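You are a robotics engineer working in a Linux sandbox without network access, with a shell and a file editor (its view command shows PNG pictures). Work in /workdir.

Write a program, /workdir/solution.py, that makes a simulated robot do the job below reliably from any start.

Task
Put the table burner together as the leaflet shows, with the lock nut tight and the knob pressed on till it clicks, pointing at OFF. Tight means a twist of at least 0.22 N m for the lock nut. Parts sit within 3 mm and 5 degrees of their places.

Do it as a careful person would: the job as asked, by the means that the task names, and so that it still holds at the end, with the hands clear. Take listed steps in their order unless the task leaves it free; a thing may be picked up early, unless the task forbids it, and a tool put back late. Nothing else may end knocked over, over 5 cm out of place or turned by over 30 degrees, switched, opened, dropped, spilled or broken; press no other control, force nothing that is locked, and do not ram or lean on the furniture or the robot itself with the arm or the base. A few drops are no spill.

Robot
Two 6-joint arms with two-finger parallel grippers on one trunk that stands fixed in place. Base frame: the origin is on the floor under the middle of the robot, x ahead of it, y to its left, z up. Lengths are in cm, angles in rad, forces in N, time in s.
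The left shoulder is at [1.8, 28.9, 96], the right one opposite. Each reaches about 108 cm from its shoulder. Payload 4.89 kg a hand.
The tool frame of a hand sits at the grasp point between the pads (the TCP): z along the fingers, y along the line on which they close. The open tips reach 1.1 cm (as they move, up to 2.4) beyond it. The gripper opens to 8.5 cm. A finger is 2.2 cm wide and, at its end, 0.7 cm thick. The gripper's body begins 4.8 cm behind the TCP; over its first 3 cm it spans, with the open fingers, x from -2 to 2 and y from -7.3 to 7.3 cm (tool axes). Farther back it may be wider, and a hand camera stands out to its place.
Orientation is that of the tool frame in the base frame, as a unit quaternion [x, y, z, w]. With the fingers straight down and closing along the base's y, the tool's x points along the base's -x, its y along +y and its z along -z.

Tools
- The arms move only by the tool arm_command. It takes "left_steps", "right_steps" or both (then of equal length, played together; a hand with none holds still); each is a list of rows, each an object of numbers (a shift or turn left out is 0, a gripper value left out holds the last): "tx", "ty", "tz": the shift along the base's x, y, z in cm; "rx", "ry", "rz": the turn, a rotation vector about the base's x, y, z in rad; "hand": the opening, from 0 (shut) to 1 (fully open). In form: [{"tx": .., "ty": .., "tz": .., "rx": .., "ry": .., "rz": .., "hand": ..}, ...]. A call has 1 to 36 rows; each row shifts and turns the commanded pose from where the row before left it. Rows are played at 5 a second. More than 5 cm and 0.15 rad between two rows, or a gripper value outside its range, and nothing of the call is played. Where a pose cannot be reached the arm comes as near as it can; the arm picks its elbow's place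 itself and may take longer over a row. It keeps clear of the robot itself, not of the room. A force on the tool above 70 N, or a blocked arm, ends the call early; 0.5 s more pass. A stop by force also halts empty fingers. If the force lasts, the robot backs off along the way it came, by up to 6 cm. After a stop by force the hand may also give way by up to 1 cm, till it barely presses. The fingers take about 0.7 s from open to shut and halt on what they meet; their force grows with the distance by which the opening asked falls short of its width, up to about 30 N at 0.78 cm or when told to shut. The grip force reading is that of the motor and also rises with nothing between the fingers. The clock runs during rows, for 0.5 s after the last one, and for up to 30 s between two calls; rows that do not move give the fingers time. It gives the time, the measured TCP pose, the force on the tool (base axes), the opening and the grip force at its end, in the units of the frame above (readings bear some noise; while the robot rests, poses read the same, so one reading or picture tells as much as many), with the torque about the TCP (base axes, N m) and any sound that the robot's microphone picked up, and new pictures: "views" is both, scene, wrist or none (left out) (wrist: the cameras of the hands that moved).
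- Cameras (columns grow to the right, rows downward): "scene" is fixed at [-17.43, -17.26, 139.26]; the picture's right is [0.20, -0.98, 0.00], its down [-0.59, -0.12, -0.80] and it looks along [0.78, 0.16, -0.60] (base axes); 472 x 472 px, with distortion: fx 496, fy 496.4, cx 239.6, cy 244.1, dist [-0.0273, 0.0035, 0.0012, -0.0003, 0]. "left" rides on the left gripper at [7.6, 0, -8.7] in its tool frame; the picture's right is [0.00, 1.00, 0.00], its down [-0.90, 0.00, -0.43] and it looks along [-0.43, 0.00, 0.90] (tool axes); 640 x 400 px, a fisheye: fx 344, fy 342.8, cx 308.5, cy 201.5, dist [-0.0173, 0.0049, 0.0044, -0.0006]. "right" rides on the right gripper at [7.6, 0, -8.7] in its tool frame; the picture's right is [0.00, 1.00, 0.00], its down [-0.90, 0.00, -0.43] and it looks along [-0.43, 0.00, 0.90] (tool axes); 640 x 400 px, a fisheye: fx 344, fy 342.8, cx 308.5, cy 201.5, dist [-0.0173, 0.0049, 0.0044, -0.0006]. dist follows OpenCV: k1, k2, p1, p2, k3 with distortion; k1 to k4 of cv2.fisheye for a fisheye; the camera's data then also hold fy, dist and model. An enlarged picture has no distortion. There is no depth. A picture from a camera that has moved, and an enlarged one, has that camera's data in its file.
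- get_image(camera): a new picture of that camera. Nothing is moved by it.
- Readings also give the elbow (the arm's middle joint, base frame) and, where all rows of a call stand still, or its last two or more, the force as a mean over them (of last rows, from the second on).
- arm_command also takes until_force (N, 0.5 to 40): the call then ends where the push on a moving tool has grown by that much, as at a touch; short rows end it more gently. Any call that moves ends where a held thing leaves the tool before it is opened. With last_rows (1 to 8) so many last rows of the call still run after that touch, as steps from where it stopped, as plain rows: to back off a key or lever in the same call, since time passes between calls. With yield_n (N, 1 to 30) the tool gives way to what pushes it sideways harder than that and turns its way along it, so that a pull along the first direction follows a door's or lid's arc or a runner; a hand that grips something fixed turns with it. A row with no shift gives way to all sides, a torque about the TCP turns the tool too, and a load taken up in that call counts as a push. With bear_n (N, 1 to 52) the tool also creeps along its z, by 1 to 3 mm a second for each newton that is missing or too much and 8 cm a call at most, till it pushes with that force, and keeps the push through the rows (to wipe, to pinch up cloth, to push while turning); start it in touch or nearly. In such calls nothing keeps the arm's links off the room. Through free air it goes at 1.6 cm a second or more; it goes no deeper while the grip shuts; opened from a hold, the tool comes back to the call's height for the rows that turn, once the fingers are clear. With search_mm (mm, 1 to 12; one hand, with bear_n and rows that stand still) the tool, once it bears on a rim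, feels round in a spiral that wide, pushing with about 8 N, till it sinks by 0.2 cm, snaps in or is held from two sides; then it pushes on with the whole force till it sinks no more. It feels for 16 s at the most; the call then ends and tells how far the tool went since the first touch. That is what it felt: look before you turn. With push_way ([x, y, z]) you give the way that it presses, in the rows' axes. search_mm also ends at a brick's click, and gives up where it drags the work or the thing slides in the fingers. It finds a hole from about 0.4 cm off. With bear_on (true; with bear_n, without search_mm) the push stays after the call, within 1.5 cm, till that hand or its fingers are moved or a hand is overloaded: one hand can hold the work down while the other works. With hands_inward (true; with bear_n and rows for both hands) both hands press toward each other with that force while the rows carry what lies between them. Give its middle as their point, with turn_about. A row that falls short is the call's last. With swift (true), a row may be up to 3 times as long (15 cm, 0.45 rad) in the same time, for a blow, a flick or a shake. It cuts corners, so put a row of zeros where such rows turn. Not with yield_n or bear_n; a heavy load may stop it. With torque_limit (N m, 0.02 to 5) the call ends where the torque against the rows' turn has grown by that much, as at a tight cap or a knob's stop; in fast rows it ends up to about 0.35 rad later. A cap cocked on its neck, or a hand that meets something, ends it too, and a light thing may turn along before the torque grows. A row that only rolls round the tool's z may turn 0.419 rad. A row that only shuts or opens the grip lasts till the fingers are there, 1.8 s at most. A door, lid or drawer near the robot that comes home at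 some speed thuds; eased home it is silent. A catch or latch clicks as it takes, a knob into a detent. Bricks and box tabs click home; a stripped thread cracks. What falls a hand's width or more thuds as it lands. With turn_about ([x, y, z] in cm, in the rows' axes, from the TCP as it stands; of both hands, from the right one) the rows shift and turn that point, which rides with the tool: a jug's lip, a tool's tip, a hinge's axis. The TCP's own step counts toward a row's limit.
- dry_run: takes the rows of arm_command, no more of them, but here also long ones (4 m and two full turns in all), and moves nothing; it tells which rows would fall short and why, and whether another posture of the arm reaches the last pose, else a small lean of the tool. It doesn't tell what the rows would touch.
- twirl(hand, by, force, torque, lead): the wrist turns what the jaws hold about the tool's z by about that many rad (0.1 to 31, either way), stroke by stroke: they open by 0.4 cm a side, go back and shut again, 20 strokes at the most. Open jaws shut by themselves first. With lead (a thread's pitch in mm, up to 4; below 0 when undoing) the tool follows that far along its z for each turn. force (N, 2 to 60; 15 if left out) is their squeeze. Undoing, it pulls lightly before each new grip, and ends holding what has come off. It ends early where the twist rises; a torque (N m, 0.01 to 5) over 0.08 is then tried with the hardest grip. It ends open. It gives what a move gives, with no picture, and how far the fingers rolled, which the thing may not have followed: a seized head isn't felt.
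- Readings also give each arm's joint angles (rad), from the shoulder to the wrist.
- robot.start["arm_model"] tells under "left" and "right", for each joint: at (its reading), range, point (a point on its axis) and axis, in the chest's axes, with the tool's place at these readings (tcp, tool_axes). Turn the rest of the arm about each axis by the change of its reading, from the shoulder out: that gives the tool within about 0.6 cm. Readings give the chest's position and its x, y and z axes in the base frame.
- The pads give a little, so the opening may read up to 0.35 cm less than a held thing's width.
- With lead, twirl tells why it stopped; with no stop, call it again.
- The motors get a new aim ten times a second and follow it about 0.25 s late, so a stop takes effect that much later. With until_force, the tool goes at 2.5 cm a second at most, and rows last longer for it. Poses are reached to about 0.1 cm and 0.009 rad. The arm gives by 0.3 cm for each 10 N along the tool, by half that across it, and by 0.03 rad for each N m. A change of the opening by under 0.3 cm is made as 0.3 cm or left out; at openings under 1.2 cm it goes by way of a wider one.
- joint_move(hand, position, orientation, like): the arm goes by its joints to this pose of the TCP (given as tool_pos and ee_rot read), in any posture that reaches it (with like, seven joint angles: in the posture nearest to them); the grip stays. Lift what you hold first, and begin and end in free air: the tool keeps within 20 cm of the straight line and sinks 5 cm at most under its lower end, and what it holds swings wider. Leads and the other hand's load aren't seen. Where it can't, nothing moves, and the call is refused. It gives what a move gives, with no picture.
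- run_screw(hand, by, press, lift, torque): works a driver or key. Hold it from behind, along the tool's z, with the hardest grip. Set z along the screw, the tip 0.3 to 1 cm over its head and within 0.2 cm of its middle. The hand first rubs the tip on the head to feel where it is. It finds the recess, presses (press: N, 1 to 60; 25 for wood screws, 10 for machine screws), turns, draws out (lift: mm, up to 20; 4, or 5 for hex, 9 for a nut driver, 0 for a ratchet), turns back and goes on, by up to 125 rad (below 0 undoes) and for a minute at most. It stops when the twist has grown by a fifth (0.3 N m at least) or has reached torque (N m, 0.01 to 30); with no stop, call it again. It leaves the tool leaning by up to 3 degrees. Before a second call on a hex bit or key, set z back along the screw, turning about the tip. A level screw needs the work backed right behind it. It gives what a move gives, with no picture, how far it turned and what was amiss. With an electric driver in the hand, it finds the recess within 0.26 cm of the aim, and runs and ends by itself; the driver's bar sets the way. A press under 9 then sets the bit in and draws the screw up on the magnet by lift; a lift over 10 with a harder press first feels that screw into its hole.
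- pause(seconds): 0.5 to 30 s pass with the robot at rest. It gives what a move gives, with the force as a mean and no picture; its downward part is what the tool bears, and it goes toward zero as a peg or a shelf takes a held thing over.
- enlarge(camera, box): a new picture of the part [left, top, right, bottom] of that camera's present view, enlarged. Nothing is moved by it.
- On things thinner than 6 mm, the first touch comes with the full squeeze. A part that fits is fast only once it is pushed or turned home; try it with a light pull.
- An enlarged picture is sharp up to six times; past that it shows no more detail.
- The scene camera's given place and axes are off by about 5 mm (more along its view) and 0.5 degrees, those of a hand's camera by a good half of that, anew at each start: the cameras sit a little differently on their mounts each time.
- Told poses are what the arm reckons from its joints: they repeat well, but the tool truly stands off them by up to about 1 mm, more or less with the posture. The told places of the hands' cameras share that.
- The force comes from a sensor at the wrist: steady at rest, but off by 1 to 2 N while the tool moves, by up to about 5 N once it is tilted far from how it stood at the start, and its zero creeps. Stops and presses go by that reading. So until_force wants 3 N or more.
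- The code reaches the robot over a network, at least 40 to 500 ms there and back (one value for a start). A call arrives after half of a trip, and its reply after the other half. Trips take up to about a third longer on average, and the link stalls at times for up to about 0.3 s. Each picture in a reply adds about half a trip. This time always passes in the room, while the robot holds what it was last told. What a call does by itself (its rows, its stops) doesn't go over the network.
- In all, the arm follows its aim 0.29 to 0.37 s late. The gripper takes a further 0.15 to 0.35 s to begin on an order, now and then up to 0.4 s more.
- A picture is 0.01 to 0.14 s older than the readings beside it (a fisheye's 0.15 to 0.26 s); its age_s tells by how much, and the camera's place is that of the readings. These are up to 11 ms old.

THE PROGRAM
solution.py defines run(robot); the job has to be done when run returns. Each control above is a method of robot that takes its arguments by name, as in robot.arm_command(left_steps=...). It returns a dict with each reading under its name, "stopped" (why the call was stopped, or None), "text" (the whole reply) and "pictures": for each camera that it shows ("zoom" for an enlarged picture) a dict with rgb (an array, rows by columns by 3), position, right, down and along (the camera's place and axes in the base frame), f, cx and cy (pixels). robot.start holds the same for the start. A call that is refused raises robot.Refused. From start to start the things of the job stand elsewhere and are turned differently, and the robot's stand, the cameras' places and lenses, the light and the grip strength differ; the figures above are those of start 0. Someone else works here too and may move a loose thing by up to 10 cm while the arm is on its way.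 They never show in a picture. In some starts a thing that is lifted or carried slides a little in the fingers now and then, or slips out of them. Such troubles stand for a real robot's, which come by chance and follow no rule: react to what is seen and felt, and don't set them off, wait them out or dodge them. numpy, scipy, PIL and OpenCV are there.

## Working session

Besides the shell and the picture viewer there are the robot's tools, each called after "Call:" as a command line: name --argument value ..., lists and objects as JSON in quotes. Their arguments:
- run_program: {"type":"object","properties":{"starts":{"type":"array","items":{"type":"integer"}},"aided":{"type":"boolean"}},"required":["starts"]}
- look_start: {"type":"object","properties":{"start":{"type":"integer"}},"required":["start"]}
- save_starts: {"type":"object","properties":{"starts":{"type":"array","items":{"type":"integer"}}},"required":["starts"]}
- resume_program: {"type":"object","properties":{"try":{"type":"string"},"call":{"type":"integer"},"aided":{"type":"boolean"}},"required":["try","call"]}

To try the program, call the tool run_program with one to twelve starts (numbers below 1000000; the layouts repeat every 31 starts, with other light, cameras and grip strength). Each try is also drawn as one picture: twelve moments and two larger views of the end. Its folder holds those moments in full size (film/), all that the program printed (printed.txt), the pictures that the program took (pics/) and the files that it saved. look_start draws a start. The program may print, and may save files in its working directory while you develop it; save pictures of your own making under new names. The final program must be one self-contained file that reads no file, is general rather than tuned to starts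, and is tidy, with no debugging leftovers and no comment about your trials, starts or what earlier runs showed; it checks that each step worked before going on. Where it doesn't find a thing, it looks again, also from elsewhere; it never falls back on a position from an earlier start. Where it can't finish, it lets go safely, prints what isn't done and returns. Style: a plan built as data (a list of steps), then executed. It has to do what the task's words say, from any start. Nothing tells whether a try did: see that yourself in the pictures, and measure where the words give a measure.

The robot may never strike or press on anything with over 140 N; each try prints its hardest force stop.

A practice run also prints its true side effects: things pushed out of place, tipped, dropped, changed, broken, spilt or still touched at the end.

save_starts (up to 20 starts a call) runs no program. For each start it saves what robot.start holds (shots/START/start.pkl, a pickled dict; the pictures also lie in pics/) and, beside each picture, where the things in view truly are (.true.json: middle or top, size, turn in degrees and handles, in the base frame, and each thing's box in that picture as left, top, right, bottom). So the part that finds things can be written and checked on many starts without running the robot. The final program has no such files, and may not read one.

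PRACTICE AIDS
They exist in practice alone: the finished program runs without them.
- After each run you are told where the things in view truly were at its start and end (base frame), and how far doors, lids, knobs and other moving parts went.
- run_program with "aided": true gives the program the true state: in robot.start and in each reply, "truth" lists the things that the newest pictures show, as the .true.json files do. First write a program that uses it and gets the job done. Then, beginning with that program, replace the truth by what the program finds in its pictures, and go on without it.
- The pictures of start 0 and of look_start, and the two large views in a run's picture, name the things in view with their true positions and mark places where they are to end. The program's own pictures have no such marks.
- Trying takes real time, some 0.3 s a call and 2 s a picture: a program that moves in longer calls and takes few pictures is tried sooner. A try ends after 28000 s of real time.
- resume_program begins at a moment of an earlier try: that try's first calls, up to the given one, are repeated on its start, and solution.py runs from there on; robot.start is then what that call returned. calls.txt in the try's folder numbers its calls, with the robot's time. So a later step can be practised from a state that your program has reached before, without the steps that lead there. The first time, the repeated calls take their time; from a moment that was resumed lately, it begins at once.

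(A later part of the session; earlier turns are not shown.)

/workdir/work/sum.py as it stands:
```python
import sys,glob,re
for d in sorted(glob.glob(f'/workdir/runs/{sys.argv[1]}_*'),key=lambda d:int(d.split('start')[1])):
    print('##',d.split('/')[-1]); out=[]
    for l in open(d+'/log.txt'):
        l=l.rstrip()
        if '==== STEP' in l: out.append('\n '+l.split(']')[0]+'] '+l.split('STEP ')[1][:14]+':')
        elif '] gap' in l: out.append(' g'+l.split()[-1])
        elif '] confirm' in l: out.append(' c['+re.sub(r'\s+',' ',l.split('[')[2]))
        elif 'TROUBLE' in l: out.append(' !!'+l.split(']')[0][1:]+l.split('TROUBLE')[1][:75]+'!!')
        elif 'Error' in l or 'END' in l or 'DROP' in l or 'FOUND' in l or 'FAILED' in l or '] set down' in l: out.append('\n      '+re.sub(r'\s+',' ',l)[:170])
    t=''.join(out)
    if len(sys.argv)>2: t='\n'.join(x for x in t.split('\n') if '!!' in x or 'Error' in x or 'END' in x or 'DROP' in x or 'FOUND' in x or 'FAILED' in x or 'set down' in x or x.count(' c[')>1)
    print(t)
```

Call:
run_program --starts '[2,7,10,13,17,22]' --aided true

```text
start 2: the program ran to its end; ended at 1573 s after 720 calls; force stops 0; side effects: none; picture: runs/021_start2/film.png
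truly, at the start (base frame, cm): burner body middle [56.7, -7.5, 78.8], turned -1.0 degrees; pan support middle [91.5, -18.3, 78.1], turned -170.0 degrees; pan support middle [90.8, -13.9, 78.1], turned -170.0 degrees; pan support middle [90.1, -9.6, 78.1], turned -170.0 degrees; pan support middle [89.4, -5.3, 78.1], turned -170.0 degrees; drip dish middle [34.3, 3.6, 74.7], turned 6.0 degrees; burner base middle [28.8, -14.9, 75.0], turned -9.0 degrees; small flame crown middle [72.4, -22.3, 75.0], turned -11.0 degrees; small enamel disc middle [79.3, -22.2, 74.7], turned -18.0 degrees; large flame crown middle [77.2, 3.9, 75.0], turned -1.0 degrees; enamel ring middle [76.7, -10.6, 74.7], turned 1.0 degrees; lock nut middle [39.9, -11.3, 74.6], turned 3.0 degrees; gas knob middle [40.3, -16.5, 75.1], turned 2.0 degrees; leaflet middle [61.1, 24.4, 87.3], turned 0.0 degrees
truly, at the end (base frame, cm): burner body middle [56.7, -7.5, 78.8], turned -1.0 degrees; pan support middle [91.5, -18.3, 78.1], turned -170.0 degrees; pan support middle [90.8, -13.9, 78.1], turned -170.0 degrees; pan support middle [77.4, -11.8, 74.6], turned 180.0 degrees; pan support middle [51.2, -0.4, 83.7], turned 134.0 degrees; drip dish middle [56.8, -6.2, 80.7], turned -21.0 degrees; burner base middle [56.7, -6.2, 81.8], turned -11.0 degrees; small flame crown middle [56.8, -6.3, 83.5], turned 17.0 degrees; small enamel disc middle [56.7, -6.3, 84.6], turned -17.0 degrees; large flame crown middle [56.8, -6.1, 83.1], turned -35.0 degrees; enamel ring middle [56.7, -6.1, 84.3], turned -7.0 degrees; lock nut middle [56.7, -6.2, 81.9], turned 33.0 degrees; gas knob middle [56.5, -19.0, 81.4], turned -2.0 degrees; leaflet middle [61.1, 24.4, 87.3], turned 0.0 degrees
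The drip dish: dropped for a test
The burner base: dropped for a test
The small flame crown: it is not where it was
The small flame crown: dropped for a test
The large flame crown: dropped for a test
The enamel ring: dropped for a test
The pan support: dropped for a test
The pan support: dropped for a test

start 7: the program ran to its end; ended at 1775 s after 752 calls; force stops 0; side effects: none; picture: runs/021_start7/film.png
truly, at the start (base frame, cm): burner body middle [55.4, -6.2, 78.8], turned 1.0 degrees; pan support middle [89.9, -6.3, 78.1], turned 174.0 degrees; pan support middle [90.3, -1.9, 78.1], turned 174.0 degrees; pan support middle [90.8, 2.5, 78.1], turned 174.0 degrees; pan support middle [91.2, 6.9, 78.1], turned 174.0 degrees; drip dish middle [31.1, 2.0, 74.7], turned 8.0 degrees; burner base middle [29.7, -17.5, 75.0], turned 19.0 degrees; small flame crown middle [71.7, -18.0, 75.0], turned 20.0 degrees; small enamel disc middle [85.3, -20.5, 74.7], turned -31.0 degrees; large flame crown middle [75.7, 6.0, 75.0], turned 0.0 degrees; enamel ring middle [76.6, -7.4, 74.7], turned -3.0 degrees; lock nut middle [40.3, -14.4, 74.6], turned -3.0 degrees; gas knob middle [40.2, -20.7, 75.1], turned 3.0 degrees; leaflet middle [58.0, 26.4, 87.3], turned 1.0 degrees
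truly, at the end (base frame, cm): burner body middle [55.4, -6.2, 78.8], turned 1.0 degrees; pan support middle [89.9, -6.3, 78.1], turned 174.0 degrees; pan support middle [90.3, -1.9, 78.1], turned 174.0 degrees; pan support middle [75.8, -8.6, 74.6], turned 1.0 degrees; pan support middle [35.8, -12.4, 74.6], turned 104.0 degrees; drip dish middle [55.4, -4.9, 80.7], turned 9.0 degrees; burner base middle [55.4, -4.9, 81.8], turned 18.0 degrees; small flame crown middle [55.5, -4.9, 83.5], turned 19.0 degrees; small enamel disc middle [55.5, -4.9, 84.6], turned -31.0 degrees; large flame crown middle [55.5, -4.9, 83.1], turned 14.0 degrees; enamel ring middle [55.6, -4.9, 84.3], turned -4.0 degrees; lock nut middle [55.4, -4.9, 81.9], turned 1.0 degrees; gas knob middle [55.5, -17.7, 81.4], turned -1.0 degrees; leaflet middle [58.0, 26.4, 87.3], turned 1.0 degrees
The lock nut: dropped for a test
The pan support: it does not sit well in the fingers
The pan support: dropped for a test
The pan support: it does not go into its place
The pan support: it does not go into its place
The pan support: it does not go into its place
The pan support: it does not go into its place
The pan support: it does not go into its place
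The pan support: it does not go into its place
The pan support: it does not go into its place
The pan support: it does not go into its place
The pan support: dropped for a test

start 10: the program ran to its end; ended at 1035 s after 402 calls; force stops 0; side effects: none; picture: runs/021_start10/film.png
truly, at the start (base frame, cm): burner body middle [56.8, -4.3, 78.8], turned 2.0 degrees; pan support middle [90.7, -16.0, 78.1], turned -178.0 degrees; pan support middle [90.6, -11.6, 78.1], turned -178.0 degrees; pan support middle [90.4, -7.2, 78.1], turned -178.0 degrees; pan support middle [90.3, -2.8, 78.1], turned -178.0 degrees; drip dish middle [32.7, 3.1, 74.7], turned -3.0 degrees; burner base middle [28.1, -16.5, 75.0], turned -6.0 degrees; small flame crown middle [73.1, -17.8, 75.0], turned -3.0 degrees; small enamel disc middle [79.3, -19.8, 74.7], turned -14.0 degrees; large flame crown middle [78.0, 5.9, 75.0], turned -3.0 degrees; enamel ring middle [76.9, -7.4, 74.7], turned 0.0 degrees; lock nut middle [41.6, -10.7, 74.6], turned -9.0 degrees; gas knob middle [39.9, -20.9, 75.1], turned 22.0 degrees; leaflet middle [64.5, 26.9, 87.3], turned 0.0 degrees
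truly, at the end (base frame, cm): burner body middle [56.8, -4.3, 78.8], turned 2.0 degrees; pan support middle [90.7, -16.0, 78.1], turned -178.0 degrees; pan support middle [90.6, -11.6, 78.1], turned -178.0 degrees; pan support middle [90.4, -7.2, 78.1], turned -178.0 degrees; pan support middle [90.3, -2.8, 78.1], turned -178.0 degrees; drip dish middle [56.8, -3.1, 80.7], turned -4.0 degrees; burner base middle [56.8, -3.1, 81.8], turned 11.0 degrees; small flame crown middle [56.8, -3.1, 83.5], turned -3.0 degrees; small enamel disc middle [32.8, 3.1, 76.1], turned 90.0 degrees; large flame crown middle [78.0, 5.9, 75.0], turned -3.0 degrees; enamel ring middle [76.9, -7.4, 74.7], turned 0.0 degrees; lock nut middle [56.8, -3.1, 81.9], turned -23.0 degrees; gas knob middle [39.9, -20.9, 75.1], turned 22.0 degrees; leaflet middle [64.5, 26.9, 87.3], turned 0.0 degrees
The burner base: dropped for a test
The small enamel disc: dropped for a test
The small enamel disc: the fingers did not close on it as they should
The small enamel disc: the fingers did not close on it as they should
The small enamel disc: the fingers did not close on it as they should
The small enamel disc: the fingers did not close on it as they should
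The small enamel disc: the fingers did not close on it as they should
The small enamel disc: the fingers did not close on it as they should
The small enamel disc: the fingers did not close on it as they should
The small enamel disc: the fingers did not close on it as they should
Stopped, as the small enamel disc could not be put on. Not done: small enamel disc, large flame crown, enamel ring, gas knob, pan support, pan support, pan support, pan support.

start 13: the program ran to its end; ended at 1338 s after 462 calls; force stops 0; side effects: none; picture: runs/021_start13/film.png
truly, at the start (base frame, cm): burner body middle [56.0, -4.6, 78.8], turned -2.0 degrees; pan support middle [89.5, -10.9, 78.1], turned -178.0 degrees; pan support middle [89.4, -6.5, 78.1], turned -178.0 degrees; pan support middle [89.3, -2.1, 78.1], turned -178.0 degrees; pan support middle [89.1, 2.3, 78.1], turned -178.0 degrees; drip dish middle [32.2, 0.3, 74.7], turned 2.0 degrees; burner base middle [28.4, -16.2, 75.0], turned -7.0 degrees; small flame crown middle [72.4, -21.9, 75.0], turned 11.0 degrees; small enamel disc middle [86.1, -17.9, 74.7], turned -11.0 degrees; large flame crown middle [76.6, 5.8, 75.0], turned 1.0 degrees; enamel ring middle [76.0, -8.4, 74.7], turned -3.0 degrees; lock nut middle [39.0, -13.2, 74.6], turned -6.0 degrees; gas knob middle [40.4, -23.2, 75.1], turned 9.0 degrees; leaflet middle [58.1, 26.9, 87.3], turned -8.0 degrees
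truly, at the end (base frame, cm): burner body middle [56.0, -4.6, 78.8], turned -2.0 degrees; pan support middle [61.4, -9.2, 83.6], turned -47.0 degrees; pan support middle [61.9, 2.0, 83.6], turned 43.0 degrees; pan support middle [50.2, -8.8, 83.6], turned -137.0 degrees; pan support middle [50.6, 2.5, 83.6], turned 133.0 degrees; drip dish middle [56.0, -3.3, 80.7], turned 4.0 degrees; burner base middle [56.0, -3.4, 81.8], turned -9.0 degrees; small flame crown middle [56.0, -3.4, 83.5], turned 12.0 degrees; small enamel disc middle [56.0, -3.5, 84.6], turned -52.0 degrees; large flame crown middle [56.0, -3.4, 83.1], turned 1.0 degrees; enamel ring middle [56.0, -3.4, 84.3], turned -4.0 degrees; lock nut middle [56.0, -3.4, 81.9], turned -30.0 degrees; gas knob middle [55.5, -16.2, 81.4], turned -1.0 degrees; leaflet middle [58.0, 27.6, 87.3], turned -6.0 degrees
The small enamel disc: dropped for a test
The pan support: dropped for a test
The pan support: it has slipped out of the fingers
The pan support: dropped for a test
The pan support: a move was stopped in row 5 (right hand): the held thing left the tool; the commanded pose is now the measured one

start 17: the program ran to its end; ended at 1093 s after 373 calls; force stops 0; side effects: none; picture: runs/021_start17/film.png
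truly, at the start (base frame, cm): burner body middle [57.3, -7.4, 78.8], turned 2.0 degrees; pan support middle [92.3, -16.4, 78.1], turned -179.0 degrees; pan support middle [92.2, -12.0, 78.1], turned -179.0 degrees; pan support middle [92.2, -7.6, 78.1], turned -179.0 degrees; pan support middle [92.1, -3.2, 78.1], turned -179.0 degrees; drip dish middle [34.4, 1.5, 74.7], turned -5.0 degrees; burner base middle [30.3, -15.8, 75.0], turned -11.0 degrees; small flame crown middle [73.7, -22.0, 75.0], turned -20.0 degrees; small enamel disc middle [81.7, -20.2, 74.7], turned 27.0 degrees; large flame crown middle [77.7, 4.3, 75.0], turned 1.0 degrees; enamel ring middle [79.5, -9.4, 74.7], turned 8.0 degrees; lock nut middle [40.7, -14.6, 74.6], turned 3.0 degrees; gas knob middle [40.2, -19.5, 75.1], turned 0.0 degrees; leaflet middle [56.8, 26.5, 87.3], turned -11.0 degrees
truly, at the end (base frame, cm): burner body middle [57.3, -7.4, 78.8], turned 2.0 degrees; pan support middle [92.3, -16.4, 78.1], turned -179.0 degrees; pan support middle [92.2, -12.0, 78.1], turned -179.0 degrees; pan support middle [92.2, -7.6, 78.1], turned -179.0 degrees; pan support middle [92.1, -3.2, 78.1], turned -179.0 degrees; drip dish middle [57.3, -6.3, 80.7], turned -22.0 degrees; burner base middle [57.3, -6.2, 81.8], turned -10.0 degrees; small flame crown middle [34.4, 1.5, 75.9], turned -90.0 degrees; small enamel disc middle [81.7, -20.2, 74.7], turned 27.0 degrees; large flame crown middle [77.7, 4.3, 75.0], turned 1.0 degrees; enamel ring middle [79.5, -9.4, 74.7], turned 8.0 degrees; lock nut middle [57.2, -6.2, 81.9], turned -61.0 degrees; gas knob middle [40.2, -19.5, 75.1], turned 0.0 degrees; leaflet middle [56.8, 26.5, 87.3], turned -11.0 degrees
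The drip dish: a move was stopped in row 6 (right hand): the held thing left the tool; the commanded pose is now the measured one
The small flame crown: dropped for a test
The small flame crown: the fingers met something on their way down
The small flame crown: the fingers met something on their way down
The small flame crown: the fingers met something on their way down
The small flame crown: the fingers met something on their way down
The small flame crown: the fingers met something on their way down
The small flame crown: the fingers met something on their way down
The small flame crown: the fingers met something on their way down
The small flame crown: the fingers met something on their way down
Stopped, as the small flame crown could not be put on. Not done: small flame crown, small enamel disc, large flame crown, enamel ring, gas knob, pan support, pan support, pan support, pan support.

start 22: the program ran to its end; ended at 1311 s after 481 calls; force stops 0; side effects: none; picture: runs/021_start22/film.png
truly, at the start (base frame, cm): burner body middle [57.0, -5.0, 78.8], turned -1.0 degrees; pan support middle [90.5, -17.9, 78.1], turned 177.0 degrees; pan support middle [90.7, -13.5, 78.1], turned 177.0 degrees; pan support middle [91.0, -9.1, 78.1], turned 177.0 degrees; pan support middle [91.2, -4.7, 78.1], turned 177.0 degrees; drip dish middle [32.3, 2.5, 74.7], turned 10.0 degrees; burner base middle [29.5, -17.3, 75.0], turned 13.0 degrees; small flame crown middle [74.5, -22.3, 75.0], turned 0.0 degrees; small enamel disc middle [80.3, -20.5, 74.7], turned -4.0 degrees; large flame crown middle [78.3, 6.5, 75.0], turned -1.0 degrees; enamel ring middle [77.5, -9.3, 74.7], turned -2.0 degrees; lock nut middle [40.9, -14.5, 74.6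], turned -4.0 degrees; gas knob middle [39.2, -21.1, 75.1], turned 1.0 degrees; leaflet middle [64.7, 25.8, 87.3], turned 5.0 degrees
truly, at the end (base frame, cm): burner body middle [57.0, -5.0, 78.8], turned -1.0 degrees; pan support middle [62.5, -9.6, 83.7], turned -46.0 degrees; pan support middle [62.8, 1.8, 83.7], turned 43.0 degrees; pan support middle [51.2, -9.2, 83.6], turned -136.0 degrees; pan support middle [51.5, 2.0, 83.6], turned 134.0 degrees; drip dish middle [57.0, -3.7, 80.7], turned 9.0 degrees; burner base middle [57.0, -3.7, 81.8], turned 14.0 degrees; small flame crown middle [57.0, -3.8, 83.5], turned -1.0 degrees; small enamel disc middle [57.0, -3.9, 84.6], turned -7.0 degrees; large flame crown middle [57.0, -3.7, 83.1], turned -18.0 degrees; enamel ring middle [57.0, -3.7, 84.3], turned -2.0 degrees; lock nut middle [57.0, -3.8, 81.9], turned -21.0 degrees; gas knob middle [56.7, -16.6, 81.4], turned -1.0 degrees; leaflet middle [64.7, 25.8, 87.3], turned 5.0 degrees
The drip dish: dropped for a test
The large flame crown: dropped for a test
The pan support: dropped for a test
The pan support: dropped for a test
The pan support: dropped for a test
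The pan support: dropped for a test
```

```bash
cd /workdir; ls; ls runs | tail -20; wc -l src/*.py; python3 work/sum.py 021 x
```

```text
pics
runs
shots
solution.py
src
src_v1
src_v2
src_v3
start0
work
016_start29
016_start30
018_start12
018_start25
018_start3
018_start8
019_start1
019_start20
019_start5
019_start9
020_start1
020_start20
020_start5
020_start9
021_start10
021_start13
021_start17
021_start2
021_start22
021_start7
  343 src/a_geometry.py
  390 src/b_vision.py
  143 src/c_arm.py
  118 src/d_plan.py
  229 src/e_bench.py
  363 src/f_job.py
 1586 total
## 021_start2
      [43 82s] DROP at share 0.65 [ 54.57 -13.4 90.25] w 0.00 !!43 82s dropped for a test!!
      [52 98s] FOUND [47.37 -2.7 81.85] lean 10 0.97 ('TRUE', [47.4, -2.7, 81.9], 11) g0.02 c[ 0.06 0.05 -0.04 0.05 0.01 0. ] 0.96
      [82 158s] DROP at share 0.18 [36.9 -7.32 85.39] w 0.00 !!82 158s dropped for a test!!
      [87 163s] FOUND [ 32.78 -13.41 74.93] lean 0 0.81 ('TRUE', [32.8, -13.4, 75.0], 0) g-0.04 c[ 0.01 0.03 0. 0.02 -0.06 0. ] 0.89
 [134 443s] 3 small flame : !!138 451s it is not where it was!!
      [152 476s] DROP at share 0.71 [56.6 -6.2 88.77] w 0.00 !!152 476s dropped for a test!! c[-0.27 0.01 -0.56 0.91 2.17 0. ] 0.24 c[-0.07 -0.05 0.01 7.08 -0.23 0. ] 0.22
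      [168 503s] FOUND [59.47 -8.57 83.03] lean 43 0.90 ('TRUE', [59.5, -8.5, 83.1], 43) g0.01 c[-0.02 0.04 -0.01 0.01 0.06 0. ] 0.92
      [219 603s] DROP at share 0.24 [66.98 -5.74 88.52] w 0.00 !!219 603s dropped for a test!!
      [224 608s] FOUND [75.32 0.67 74.97] lean 0 0.82 ('TRUE', [75.3, 0.7, 75.0], 0) g0.01 c[ 0. 0.07 0.04 -0.02 -0.09 0. ] 0.88
      [254 666s] DROP at share 0.92 [56.74 -1.87 90.21] w 0.00 !!254 666s dropped for a test!! c[-0.21 0.08 -0.47 -0.2 0.27 -0. ] 0.38 c[-0.1 -0.12 -0.47 -0.33 0.17 0. ] 0.36
      [263 679s] FOUND [74.01 -7.43 74.77] lean 0 0.84 ('TRUE', [74.0, -7.4, 74.7], 0) g0.36 c[ 0. 0.1 -0.07 0.03 -0.37 0. ] 0.80
      [320 783s] DROP at share 0.67 [56.71 -0.14 94.16] w 0.00 !!320 783s dropped for a test!!
      [336 812s] FOUND [78.26 1.74 74.55] lean 89 0.70 ('TRUE', [79.7, 1.7, 74.6], 90)
      [343 844s] set down [ 76.63 -10.62 74.59] 90.00 0.73 19.14
      [347 856s] FOUND [ 76.63 -10.62 74.59] lean 90 0.00 ('TRUE', [76.8, -9.1, 74.6], 90) g0.04 c[-0.08 0.01 0.01 0.05 1.57 -0.03] 0.85
      [377 916s] DROP at share 0.59 [ 61.39 -12.26 93.11] w 0.00 !!377 916s dropped for a test!!
      [393 946s] FOUND [ 72.71 -13.32 74.53] lean 89 0.81 ('TRUE', [72.9, -14.8, 74.6], 90)
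      [400 979s] set down [ 76.63 -10.62 74.59] 90.00 2.05 0.90
      [404 990s] FOUND [ 76.63 -10.62 74.59] lean 90 0.00 ('TRUE', [77.3, -11.7, 74.6], 90)
      [411 999s] set down [ 76.63 -10.62 74.59] 90.00 1.40 0.80
      [415 1010s] FOUND [ 76.63 -10.62 74.59] lean 90 0.00 ('TRUE', [77.4, -11.7, 74.6], 90)
      [422 1019s] set down [ 76.63 -10.62 74.59] 90.00 1.77 0.68
      [426 1029s] FOUND [ 76.63 -10.62 74.59] lean 90 0.00 ('TRUE', [77.3, -11.7, 74.6], 90)
      [433 1039s] set down [ 76.63 -10.62 74.59] 90.00 1.53 0.66
      [437 1049s] FOUND [ 76.63 -10.62 74.59] lean 90 0.00 ('TRUE', [77.4, -11.7, 74.6], 90)
      [444 1059s] set down [ 76.63 -10.62 74.59] 90.00 1.67 0.67
      [448 1069s] FOUND [ 76.63 -10.62 74.59] lean 90 0.00 ('TRUE', [77.4, -11.7, 74.6], 90)
      [455 1079s] set down [ 76.63 -10.62 74.59] 90.00 1.57 0.74
      [459 1089s] FOUND [ 76.63 -10.62 74.59] lean 90 0.00 ('TRUE', [77.4, -11.7, 74.6], 90)
      [466 1098s] set down [ 76.63 -10.62 74.59] 90.00 1.34 0.56
      [470 1109s] FOUND [ 76.63 -10.62 74.59] lean 90 0.00 ('TRUE', [77.4, -11.7, 74.6], 90)
      [477 1118s] set down [ 76.63 -10.62 74.59] 90.00 2.12 0.77
      [481 1128s] FOUND [ 76.63 -10.62 74.59] lean 90 0.00 ('TRUE', [77.4, -11.8, 74.6], 90)
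      [488 1138s] set down [ 76.63 -10.62 74.59] 90.00 16.43 0.39
      [492 1149s] FAILED the pan support could not be put on [('pan support0', [51.2, -0.4, 83.7], 1), ('pan support-15', [72.9, -14.7, 77.5], 90), ('pan support-12', [77.1, -1
      [502 1166s] set down [ 76.63 -10.62 74.59] 90.00 1.19 0.66
      [513 1186s] set down [ 76.63 -10.62 74.59] 90.00 2.24 0.74
      [524 1207s] set down [ 76.63 -10.62 74.59] 90.00 1.78 0.74
      [535 1227s] set down [ 76.63 -10.62 74.59] 90.00 1.74 0.75
      [546 1248s] set down [ 76.63 -10.62 74.59] 90.00 1.08 0.64
      [557 1267s] set down [ 76.63 -10.62 74.59] 90.00 1.85 0.75
      [568 1287s] set down [ 76.63 -10.62 74.59] 90.00 2.01 0.86
      [579 1307s] set down [ 76.63 -10.62 74.59] 90.00 1.85 0.74
      [590 1327s] set down [ 76.63 -10.62 74.59] 90.00 1.56 0.71
      [601 1347s] set down [ 76.63 -10.62 74.59] 90.00 1.59 0.64
      [605 1358s] FAILED the pan support could not be put on [('pan support0', [51.2, -0.4, 83.7], 1), ('pan support-15', [72.9, -14.7, 77.5], 90), ('pan support-12', [77.3, -1
      [615 1376s] set down [ 76.63 -10.62 74.59] 90.00 1.51 0.74
      [626 1395s] set down [ 76.63 -10.62 74.59] 90.00 1.92 0.86
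      [637 1416s] set down [ 76.63 -10.62 74.59] 90.00 1.33 0.60
      [648 1436s] set down [ 76.63 -10.62 74.59] 90.00 1.17 0.62
      [659 1457s] set down [ 76.63 -10.62 74.59] 90.00 1.76 0.75
      [670 1477s] set down [ 76.63 -10.62 74.59] 90.00 2.12 0.77
      [681 1497s] set down [ 76.63 -10.62 74.59] 90.00 1.84 0.83
      [692 1517s] set down [ 76.63 -10.62 74.59] 90.00 2.07 0.77
      [703 1537s] set down [ 76.63 -10.62 74.59] 90.00 1.31 0.64
      [714 1557s] set down [ 76.63 -10.62 74.59] 90.00 1.97 0.68
      [718 1567s] FAILED the pan support could not be put on [('pan support0', [51.2, -0.4, 83.7], 1), ('pan support-15', [72.9, -14.7, 77.5], 90), ('pan support-12', [77.4, -1
      [720 1573s] END
## 021_start7
      [90 169s] DROP at share 0.80 [55.39 -4.91 87.28] w 0.00 !!90 169s dropped for a test!! c[-0.21 0.05 -0.37 -0.34 -0.37 -0. ] 0.28 c[-0.12 -0.16 -0.45 0.36 -0.1 -0. ] 0.30
      [105 195s] FOUND [51.21 -7.53 83.46] lean 1 0.82 ('TRUE', [51.2, -7.5, 83.4], 0) g0.88 c[ 0.03 0.01 -0.08 0.23 -0.17 -0. ] 0.85
 [242 646s] 8 pan support: !!254 671s it does not sit well in the fingers!!
      [275 711s] DROP at share 0.52 [62.52 4.02 90.91] w 0.00 !!275 711s dropped for a test!!
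      [301 796s] FOUND [75.3 1.46 76.28] lean 53 0.75 ('TRUE', [74.8, 1.8, 75.0], 53) g1.73 g1.21 !!317 858s it does not go into its place!! g1.61 g1.03 !!328 889s it does not go into its place!! g1.46 g0.91 !!339 920s it does not go into its place!! g1.63 g1.49 !!350 942s it does not go into its place!! g1.81 g1.08 !!361 967s it does not go into its place!! g1.92 g1.31 !!372 994s it does not go into its place!! g1.70 g1.47 !!383 1024s it does not go into its place!! g1.83 g1.46 !!394 1052s it does not go into its place!!
      [395 1053s] FAILED the pan support could not be put on [('pan support7', [91.3, 6.8, 81.0], 5), ('pan support1', [49.1, 1.0, 84.3], 29), ('pan support0', [50.4, 0.0, 86.8
      [407 1080s] DROP at share 0.77 [ 52.67 -10.65 94.01] w 0.00 !!407 1080s dropped for a test!!
      [425 1115s] FOUND [72.52 -8.29 74.53] lean 92 0.72 ('TRUE', [71.1, -8.7, 74.6], 90)
      [432 1157s] set down [76.66 -7.45 74.6 ] 90.00 1.50 -0.44
      [436 1168s] FOUND [76.66 -7.45 74.6 ] lean 90 0.00 ('TRUE', [75.7, -8.6, 74.6], 90)
      [443 1178s] set down [76.66 -7.45 74.6 ] 90.00 1.77 -0.16
      [447 1189s] FOUND [76.66 -7.45 74.6 ] lean 90 0.00 ('TRUE', [75.8, -8.6, 74.6], 90)
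      [454 1199s] set down [76.66 -7.45 74.6 ] 90.00 2.02 -0.10
      [458 1210s] FOUND [76.66 -7.45 74.6 ] lean 90 0.00 ('TRUE', [75.8, -8.6, 74.6], 90)
      [465 1220s] set down [76.66 -7.45 74.6 ] 90.00 1.76 -0.10
      [469 1231s] FOUND [76.66 -7.45 74.6 ] lean 90 0.00 ('TRUE', [75.7, -8.6, 74.6], 90)
      [476 1241s] set down [76.66 -7.45 74.6 ] 90.00 1.75 -0.24
      [480 1252s] FOUND [76.66 -7.45 74.6 ] lean 90 0.00 ('TRUE', [75.7, -8.6, 74.6], 90)
      [487 1262s] set down [76.66 -7.45 74.6 ] 90.00 1.81 -0.03
      [491 1272s] FOUND [76.66 -7.45 74.6 ] lean 90 0.00 ('TRUE', [75.8, -8.6, 74.6], 90)
      [498 1282s] set down [76.66 -7.45 74.6 ] 90.00 1.73 -0.22
      [502 1293s] FOUND [76.66 -7.45 74.6 ] lean 90 0.00 ('TRUE', [75.8, -8.6, 74.6], 90)
      [509 1303s] set down [76.66 -7.45 74.6 ] 90.00 1.97 -0.08
      [513 1314s] FOUND [76.66 -7.45 74.6 ] lean 90 0.00 ('TRUE', [75.8, -8.6, 74.6], 90)
      [520 1324s] set down [76.66 -7.45 74.6 ] 90.00 1.95 -0.01
      [524 1335s] FAILED the pan support could not be put on [('pan support-12', [35.8, -12.4, 74.6], 90), ('pan support-9', [75.7, -8.6, 74.6], 90), ('pan support-8', [75.8, -
      [534 1352s] set down [76.66 -7.45 74.6 ] 90.00 1.83 -0.11
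      [545 1373s] set down [76.66 -7.45 74.6 ] 90.00 1.90 -0.11
      [556 1394s] set down [76.66 -7.45 74.6 ] 90.00 1.67 -0.21
      [567 1415s] set down [76.66 -7.45 74.6 ] 90.00 1.67 -0.17
      [578 1436s] set down [76.66 -7.45 74.6 ] 90.00 1.45 -0.31
      [589 1456s] set down [76.66 -7.45 74.6 ] 90.00 1.53 -0.11
      [600 1477s] set down [76.66 -7.45 74.6 ] 90.00 1.77 -0.04
      [611 1498s] set down [76.66 -7.45 74.6 ] 90.00 2.27 -0.20
      [622 1520s] set down [76.66 -7.45 74.6 ] 90.00 1.99 -0.15
      [633 1541s] set down [76.66 -7.45 74.6 ] 90.00 1.93 -0.32
      [637 1552s] FAILED the pan support could not be put on [('pan support-12', [35.8, -12.4, 74.6], 90), ('pan support-9', [75.8, -8.6, 74.6], 90), ('pan support-8', [75.8, -
      [647 1570s] set down [76.66 -7.45 74.6 ] 90.00 1.82 -0.16
      [658 1590s] set down [76.66 -7.45 74.6 ] 90.00 1.72 -0.14
      [669 1611s] set down [76.66 -7.45 74.6 ] 90.00 1.87 -0.06
      [680 1632s] set down [76.66 -7.45 74.6 ] 90.00 1.73 -0.18
      [691 1653s] set down [76.66 -7.45 74.6 ] 90.00 1.66 -0.21
      [702 1674s] set down [76.66 -7.45 74.6 ] 90.00 1.76 -0.11
      [713 1695s] set down [76.66 -7.45 74.6 ] 90.00 1.92 -0.07
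      [724 1716s] set down [76.66 -7.45 74.6 ] 90.00 1.78 -0.01
      [735 1737s] set down [76.66 -7.45 74.6 ] 90.00 1.63 -0.07
      [746 1758s] set down [76.66 -7.45 74.6 ] 90.00 1.76 -0.05
      [750 1768s] FAILED the pan support could not be put on [('pan support-12', [35.8, -12.4, 74.6], 90), ('pan support-9', [75.8, -8.6, 74.6], 90), ('pan support-8', [75.8, -
      [752 1775s] END
## 021_start10
      [66 125s] DROP at share 0.80 [56.69 2.03 89.26] w 0.00 !!66 125s dropped for a test!! c[ 0.39 0.09 0.41 0.75 1.65 -0. ] 0.11 c[ 0.15 0.27 0.42 0.01 -1.02 -0. ] 0.14
      [83 161s] FOUND [49.03 -6.31 82.65] lean 4 0.85 ('TRUE', [49.1, -6.3, 82.6], 4) g0.02 c[ 0.02 0.06 -0.02 0.05 0.03 -0. ] 0.90
      [162 486s] DROP at share 0.81 [56.81 -3.07 89.39] w 0.00 !!162 486s dropped for a test!! c[-0.05 0.02 -0.8 0.14 0.31 -0. ] 0.45 c[-0.06 -0.01 -0.83 -0.06 0.43 -0. ] 0.44
      [177 512s] FOUND [62.47 -6.28 82.37] lean 123 0.75 ('TRUE', [62.5, -6.3, 82.4], 122)
      [184 533s] set down [32.7 3.08 76.08] 90.00 31.96 -0.79
      [188 548s] FOUND [32.7 3.08 76.08] lean 90 0.00 ('TRUE', [32.8, 3.1, 76.1], 90) !!194 558s the fingers did not close on it as they should!!
      [222 619s] FOUND [32.7 3.04 76.12] lean 90 0.73 ('TRUE', [32.8, 3.1, 76.1], 90) !!228 639s the fingers did not close on it as they should!!
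      [251 687s] FOUND [32.72 3.06 76.04] lean 90 0.76 ('TRUE', [32.8, 3.1, 76.1], 90) !!257 707s the fingers did not close on it as they should!!
      [285 767s] FOUND [32.71 3.06 76.07] lean 90 0.69 ('TRUE', [32.8, 3.1, 76.1], 90) !!291 785s the fingers did not close on it as they should!!
      [311 823s] FOUND [32.72 3.05 76.06] lean 90 0.76 ('TRUE', [32.8, 3.1, 76.1], 90) !!317 840s the fingers did not close on it as they should!!
      [335 877s] FOUND [32.71 3.05 76.06] lean 90 0.77 ('TRUE', [32.8, 3.1, 76.1], 90) !!341 894s the fingers did not close on it as they should!!
      [369 952s] FOUND [32.72 3.05 76.01] lean 90 0.73 ('TRUE', [32.8, 3.1, 76.1], 90) !!375 970s the fingers did not close on it as they should!!
      [394 1009s] FOUND [32.72 3.05 76.1 ] lean 90 0.74 ('TRUE', [32.8, 3.1, 76.1], 90) !!400 1029s the fingers did not close on it as they should!!
      [401 1031s] FAILED the small enamel disc could not be put on [('small enamel disc', [32.8, 3.1, 76.1], 90)]
      [402 1035s] END
## 021_start13
      [136 445s] DROP at share 0.92 [55.97 -3.35 88.29] w 0.00 !!136 445s dropped for a test!! c[ 0.01 0.02 -0.84 0.14 0.3 0. ] 0.45 c[-0.02 -0.01 -0.84 0.01 0.27 0. ] 0.46
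      [152 474s] FOUND [62.61 -5.56 82.44] lean 90 0.79 ('TRUE', [62.6, -5.5, 82.4], 90)
      [159 497s] set down [32.24 0.27 74.73] 0.00 45.06 0.00
      [163 510s] FOUND [32.24 0.27 74.73] lean 0 0.00 ('TRUE', [32.2, 0.4, 74.7], 0) g-0.03 c[-0.03 0.03 0.02 0.28 -0.41 0. ] 0.78
      [262 703s] DROP at share 0.75 [53.78 3.96 93.78] w 0.00 !!262 703s dropped for a test!!
      [278 737s] FOUND [65.32 13.87 74.52] lean 91 0.75 ('TRUE', [64.7, 15.3, 74.6], 90)
      [285 778s] set down [32.24 0.27 74.58] 90.00 1.49 19.07 !!287 788s it has slipped out of the fingers!!
      [319 922s] FOUND [32.14 0.35 74.47] lean 87 0.69 ('TRUE', [32.4, 1.8, 74.6], 90) g1.61 g-0.01 c[-0.04 0.03 -0.02 0.19 2.44 0.02] 0.90
      [371 1078s] DROP at share 0.34 [76.2 -1.8 87.5] w 0.00 !!371 1078s dropped for a test!!
      [387 1113s] FOUND [85.67 -4.25 76.75] lean 91 0.72 ('TRUE', [84.5, -5.2, 77.0], 90) !!393 1155s a move was stopped in row 5 (right hand): the held thing left the tool; th!!
      [409 1192s] FOUND [85.62 -4.35 76.79] lean 91 0.74 ('TRUE', [84.5, -5.3, 77.0], 90)
      [416 1235s] set down [75.96 -8.46 74.58] 90.00 0.09 -90.28
      [420 1248s] FOUND [75.96 -8.46 74.58] lean 90 0.00 ('TRUE', [75.1, -7.1, 74.6], 90) g0.33 c[ 0.03 -0.02 -0.1 -0. 3.62 -0.07] 0.82
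      [462 1338s] END
## 021_start17
 [35 69s] 0 drip dish: !!45 90s a move was stopped in row 6 (right hand): the held thing left the tool; th!!
      [50 95s] FOUND [34.2 -0.16 74.6 ] lean 0 0.95 ('TRUE', [34.2, -0.1, 74.7], 0) g-0.04 c[ 0.07 -0.03 -0.08 0.08 0.01 -0. ] 0.96
      [129 420s] DROP at share 0.28 [ 65.51 -14.1 87.07] w 0.00 !!129 420s dropped for a test!!
      [142 442s] FOUND [ 77.78 -19.19 75.01] lean 180 0.79 ('TRUE', [77.8, -19.1, 75.0], 180)
      [149 466s] set down [34.37 1.5 75.89] 90.00 44.92 0.01
      [153 483s] FOUND [34.37 1.5 75.89] lean 90 0.00 ('TRUE', [34.4, 1.5, 75.9], 90) !!157 490s the fingers met something on their way down!!
      [185 563s] FOUND [34.37 1.4 75.88] lean 90 0.90 ('TRUE', [34.4, 1.5, 75.9], 90) !!189 581s the fingers met something on their way down!!
      [217 647s] FOUND [34.36 1.39 75.93] lean 90 0.84 ('TRUE', [34.4, 1.5, 75.9], 90) !!221 666s the fingers met something on their way down!!
      [249 738s] FOUND [34.33 1.41 76.06] lean 89 0.68 ('TRUE', [34.4, 1.5, 75.9], 90) !!253 756s the fingers met something on their way down!!
      [277 814s] FOUND [34.34 1.39 75.93] lean 90 0.86 ('TRUE', [34.4, 1.5, 75.9], 90) !!281 830s the fingers met something on their way down!!
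      [309 898s] FOUND [34.37 1.4 75.93] lean 90 0.89 ('TRUE', [34.4, 1.5, 75.9], 90) !!313 914s the fingers met something on their way down!!
      [340 991s] FOUND [34.34 1.43 76.01] lean 90 0.73 ('TRUE', [34.4, 1.5, 75.9], 90) !!344 1008s the fingers met something on their way down!!
      [367 1068s] FOUND [34.38 1.4 75.87] lean 90 0.89 ('TRUE', [34.4, 1.5, 75.9], 90) !!371 1088s the fingers met something on their way down!!
      [372 1089s] FAILED the small flame crown could not be put on [('small flame crown', [34.4, 1.5, 75.9], 90)]
      [373 1093s] END
## 021_start22
      [45 89s] DROP at share 0.25 [43.45 -8.49 88.69] w 0.00 !!45 89s dropped for a test!!
      [50 94s] FOUND [37.26 0.75 74.68] lean 0 0.96 ('TRUE', [37.2, 0.7, 74.7], 0) g0.01 c[ 0.05 0.04 -0.01 0.05 0.03 -0. ] 0.96
      [171 520s] DROP at share 0.38 [66.63 -3.68 89.22] w 0.00 !!171 520s dropped for a test!!
      [176 525s] FOUND [75.97 2.36 75.09] lean 0 0.84 ('TRUE', [75.9, 2.4, 75.0], 0) g0.01 c[ 0.06 0.01 -0.01 0.08 -0.05 -0. ] 0.90
      [261 686s] DROP at share 0.42 [68.37 -0.17 89.89] w 0.00 !!261 686s dropped for a test!!
      [278 720s] FOUND [79.67 -3.66 76.39] lean 54 0.71 ('TRUE', [79.2, -3.4, 75.0], 53) g-0.04 c[-0.06 -0.03 -0.04 0.17 2.2 0.1 ] 0.88
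      [308 798s] DROP at share 0.67 [ 56.85 -10.57 93.76] w 0.00 !!308 798s dropped for a test!!
      [325 831s] FOUND [78.45 1.27 74.71] lean 90 0.74 ('TRUE', [78.0, 2.7, 74.6], 90)
      [332 863s] set down [32.32 2.55 74.64] 90.00 1.52 20.86
      [336 879s] FOUND [32.32 2.55 74.64] lean 90 0.00 ('TRUE', [31.2, 3.5, 74.6], 90) g1.56 g-0.00 c[ 0.01 0.01 -0.08 0.3 3.17 0.08] 0.83
      [367 967s] DROP at share 0.95 [64.58 3.37 90.4 ] w 0.00 !!367 967s dropped for a test!! c[0.05 0.03 0.13 0.82 2.8 0.67] 0.43 c[ 0.08 -0.13 0.31 2.56 2.35 -1.51] 0.31
      [387 1006s] FOUND [72.19 -2.42 76.58] lean 89 0.81 ('TRUE', [72.7, -3.6, 77.2], 90)
      [394 1045s] set down [32.32 2.55 74.64] 90.00 43.62 40.02
      [398 1060s] FOUND [32.32 2.55 74.64] lean 90 0.00 ('TRUE', [32.2, 4.2, 74.6], 90) g0.01 c[ 0.01 -0.02 -0.1 0.12 2.8 -0.31] 0.80
      [430 1136s] DROP at share 0.48 [ 73.11 -13.72 88.5 ] w 0.00 !!430 1136s dropped for a test!!
      [450 1208s] FOUND [ 82.61 -11.62 74.5 ] lean 90 0.76 ('TRUE', [81.2, -11.2, 74.6], 90)
      [457 1250s] set down [32.32 2.55 74.64] 90.00 0.26 -49.88
      [461 1266s] FOUND [32.32 2.55 74.64] lean 90 0.00 ('TRUE', [32.1, 4.0, 74.6], 90) g0.03 c[-0.01 0.01 -0.05 0.26 2.68 -0.14] 0.87
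      [481 1311s] END
```

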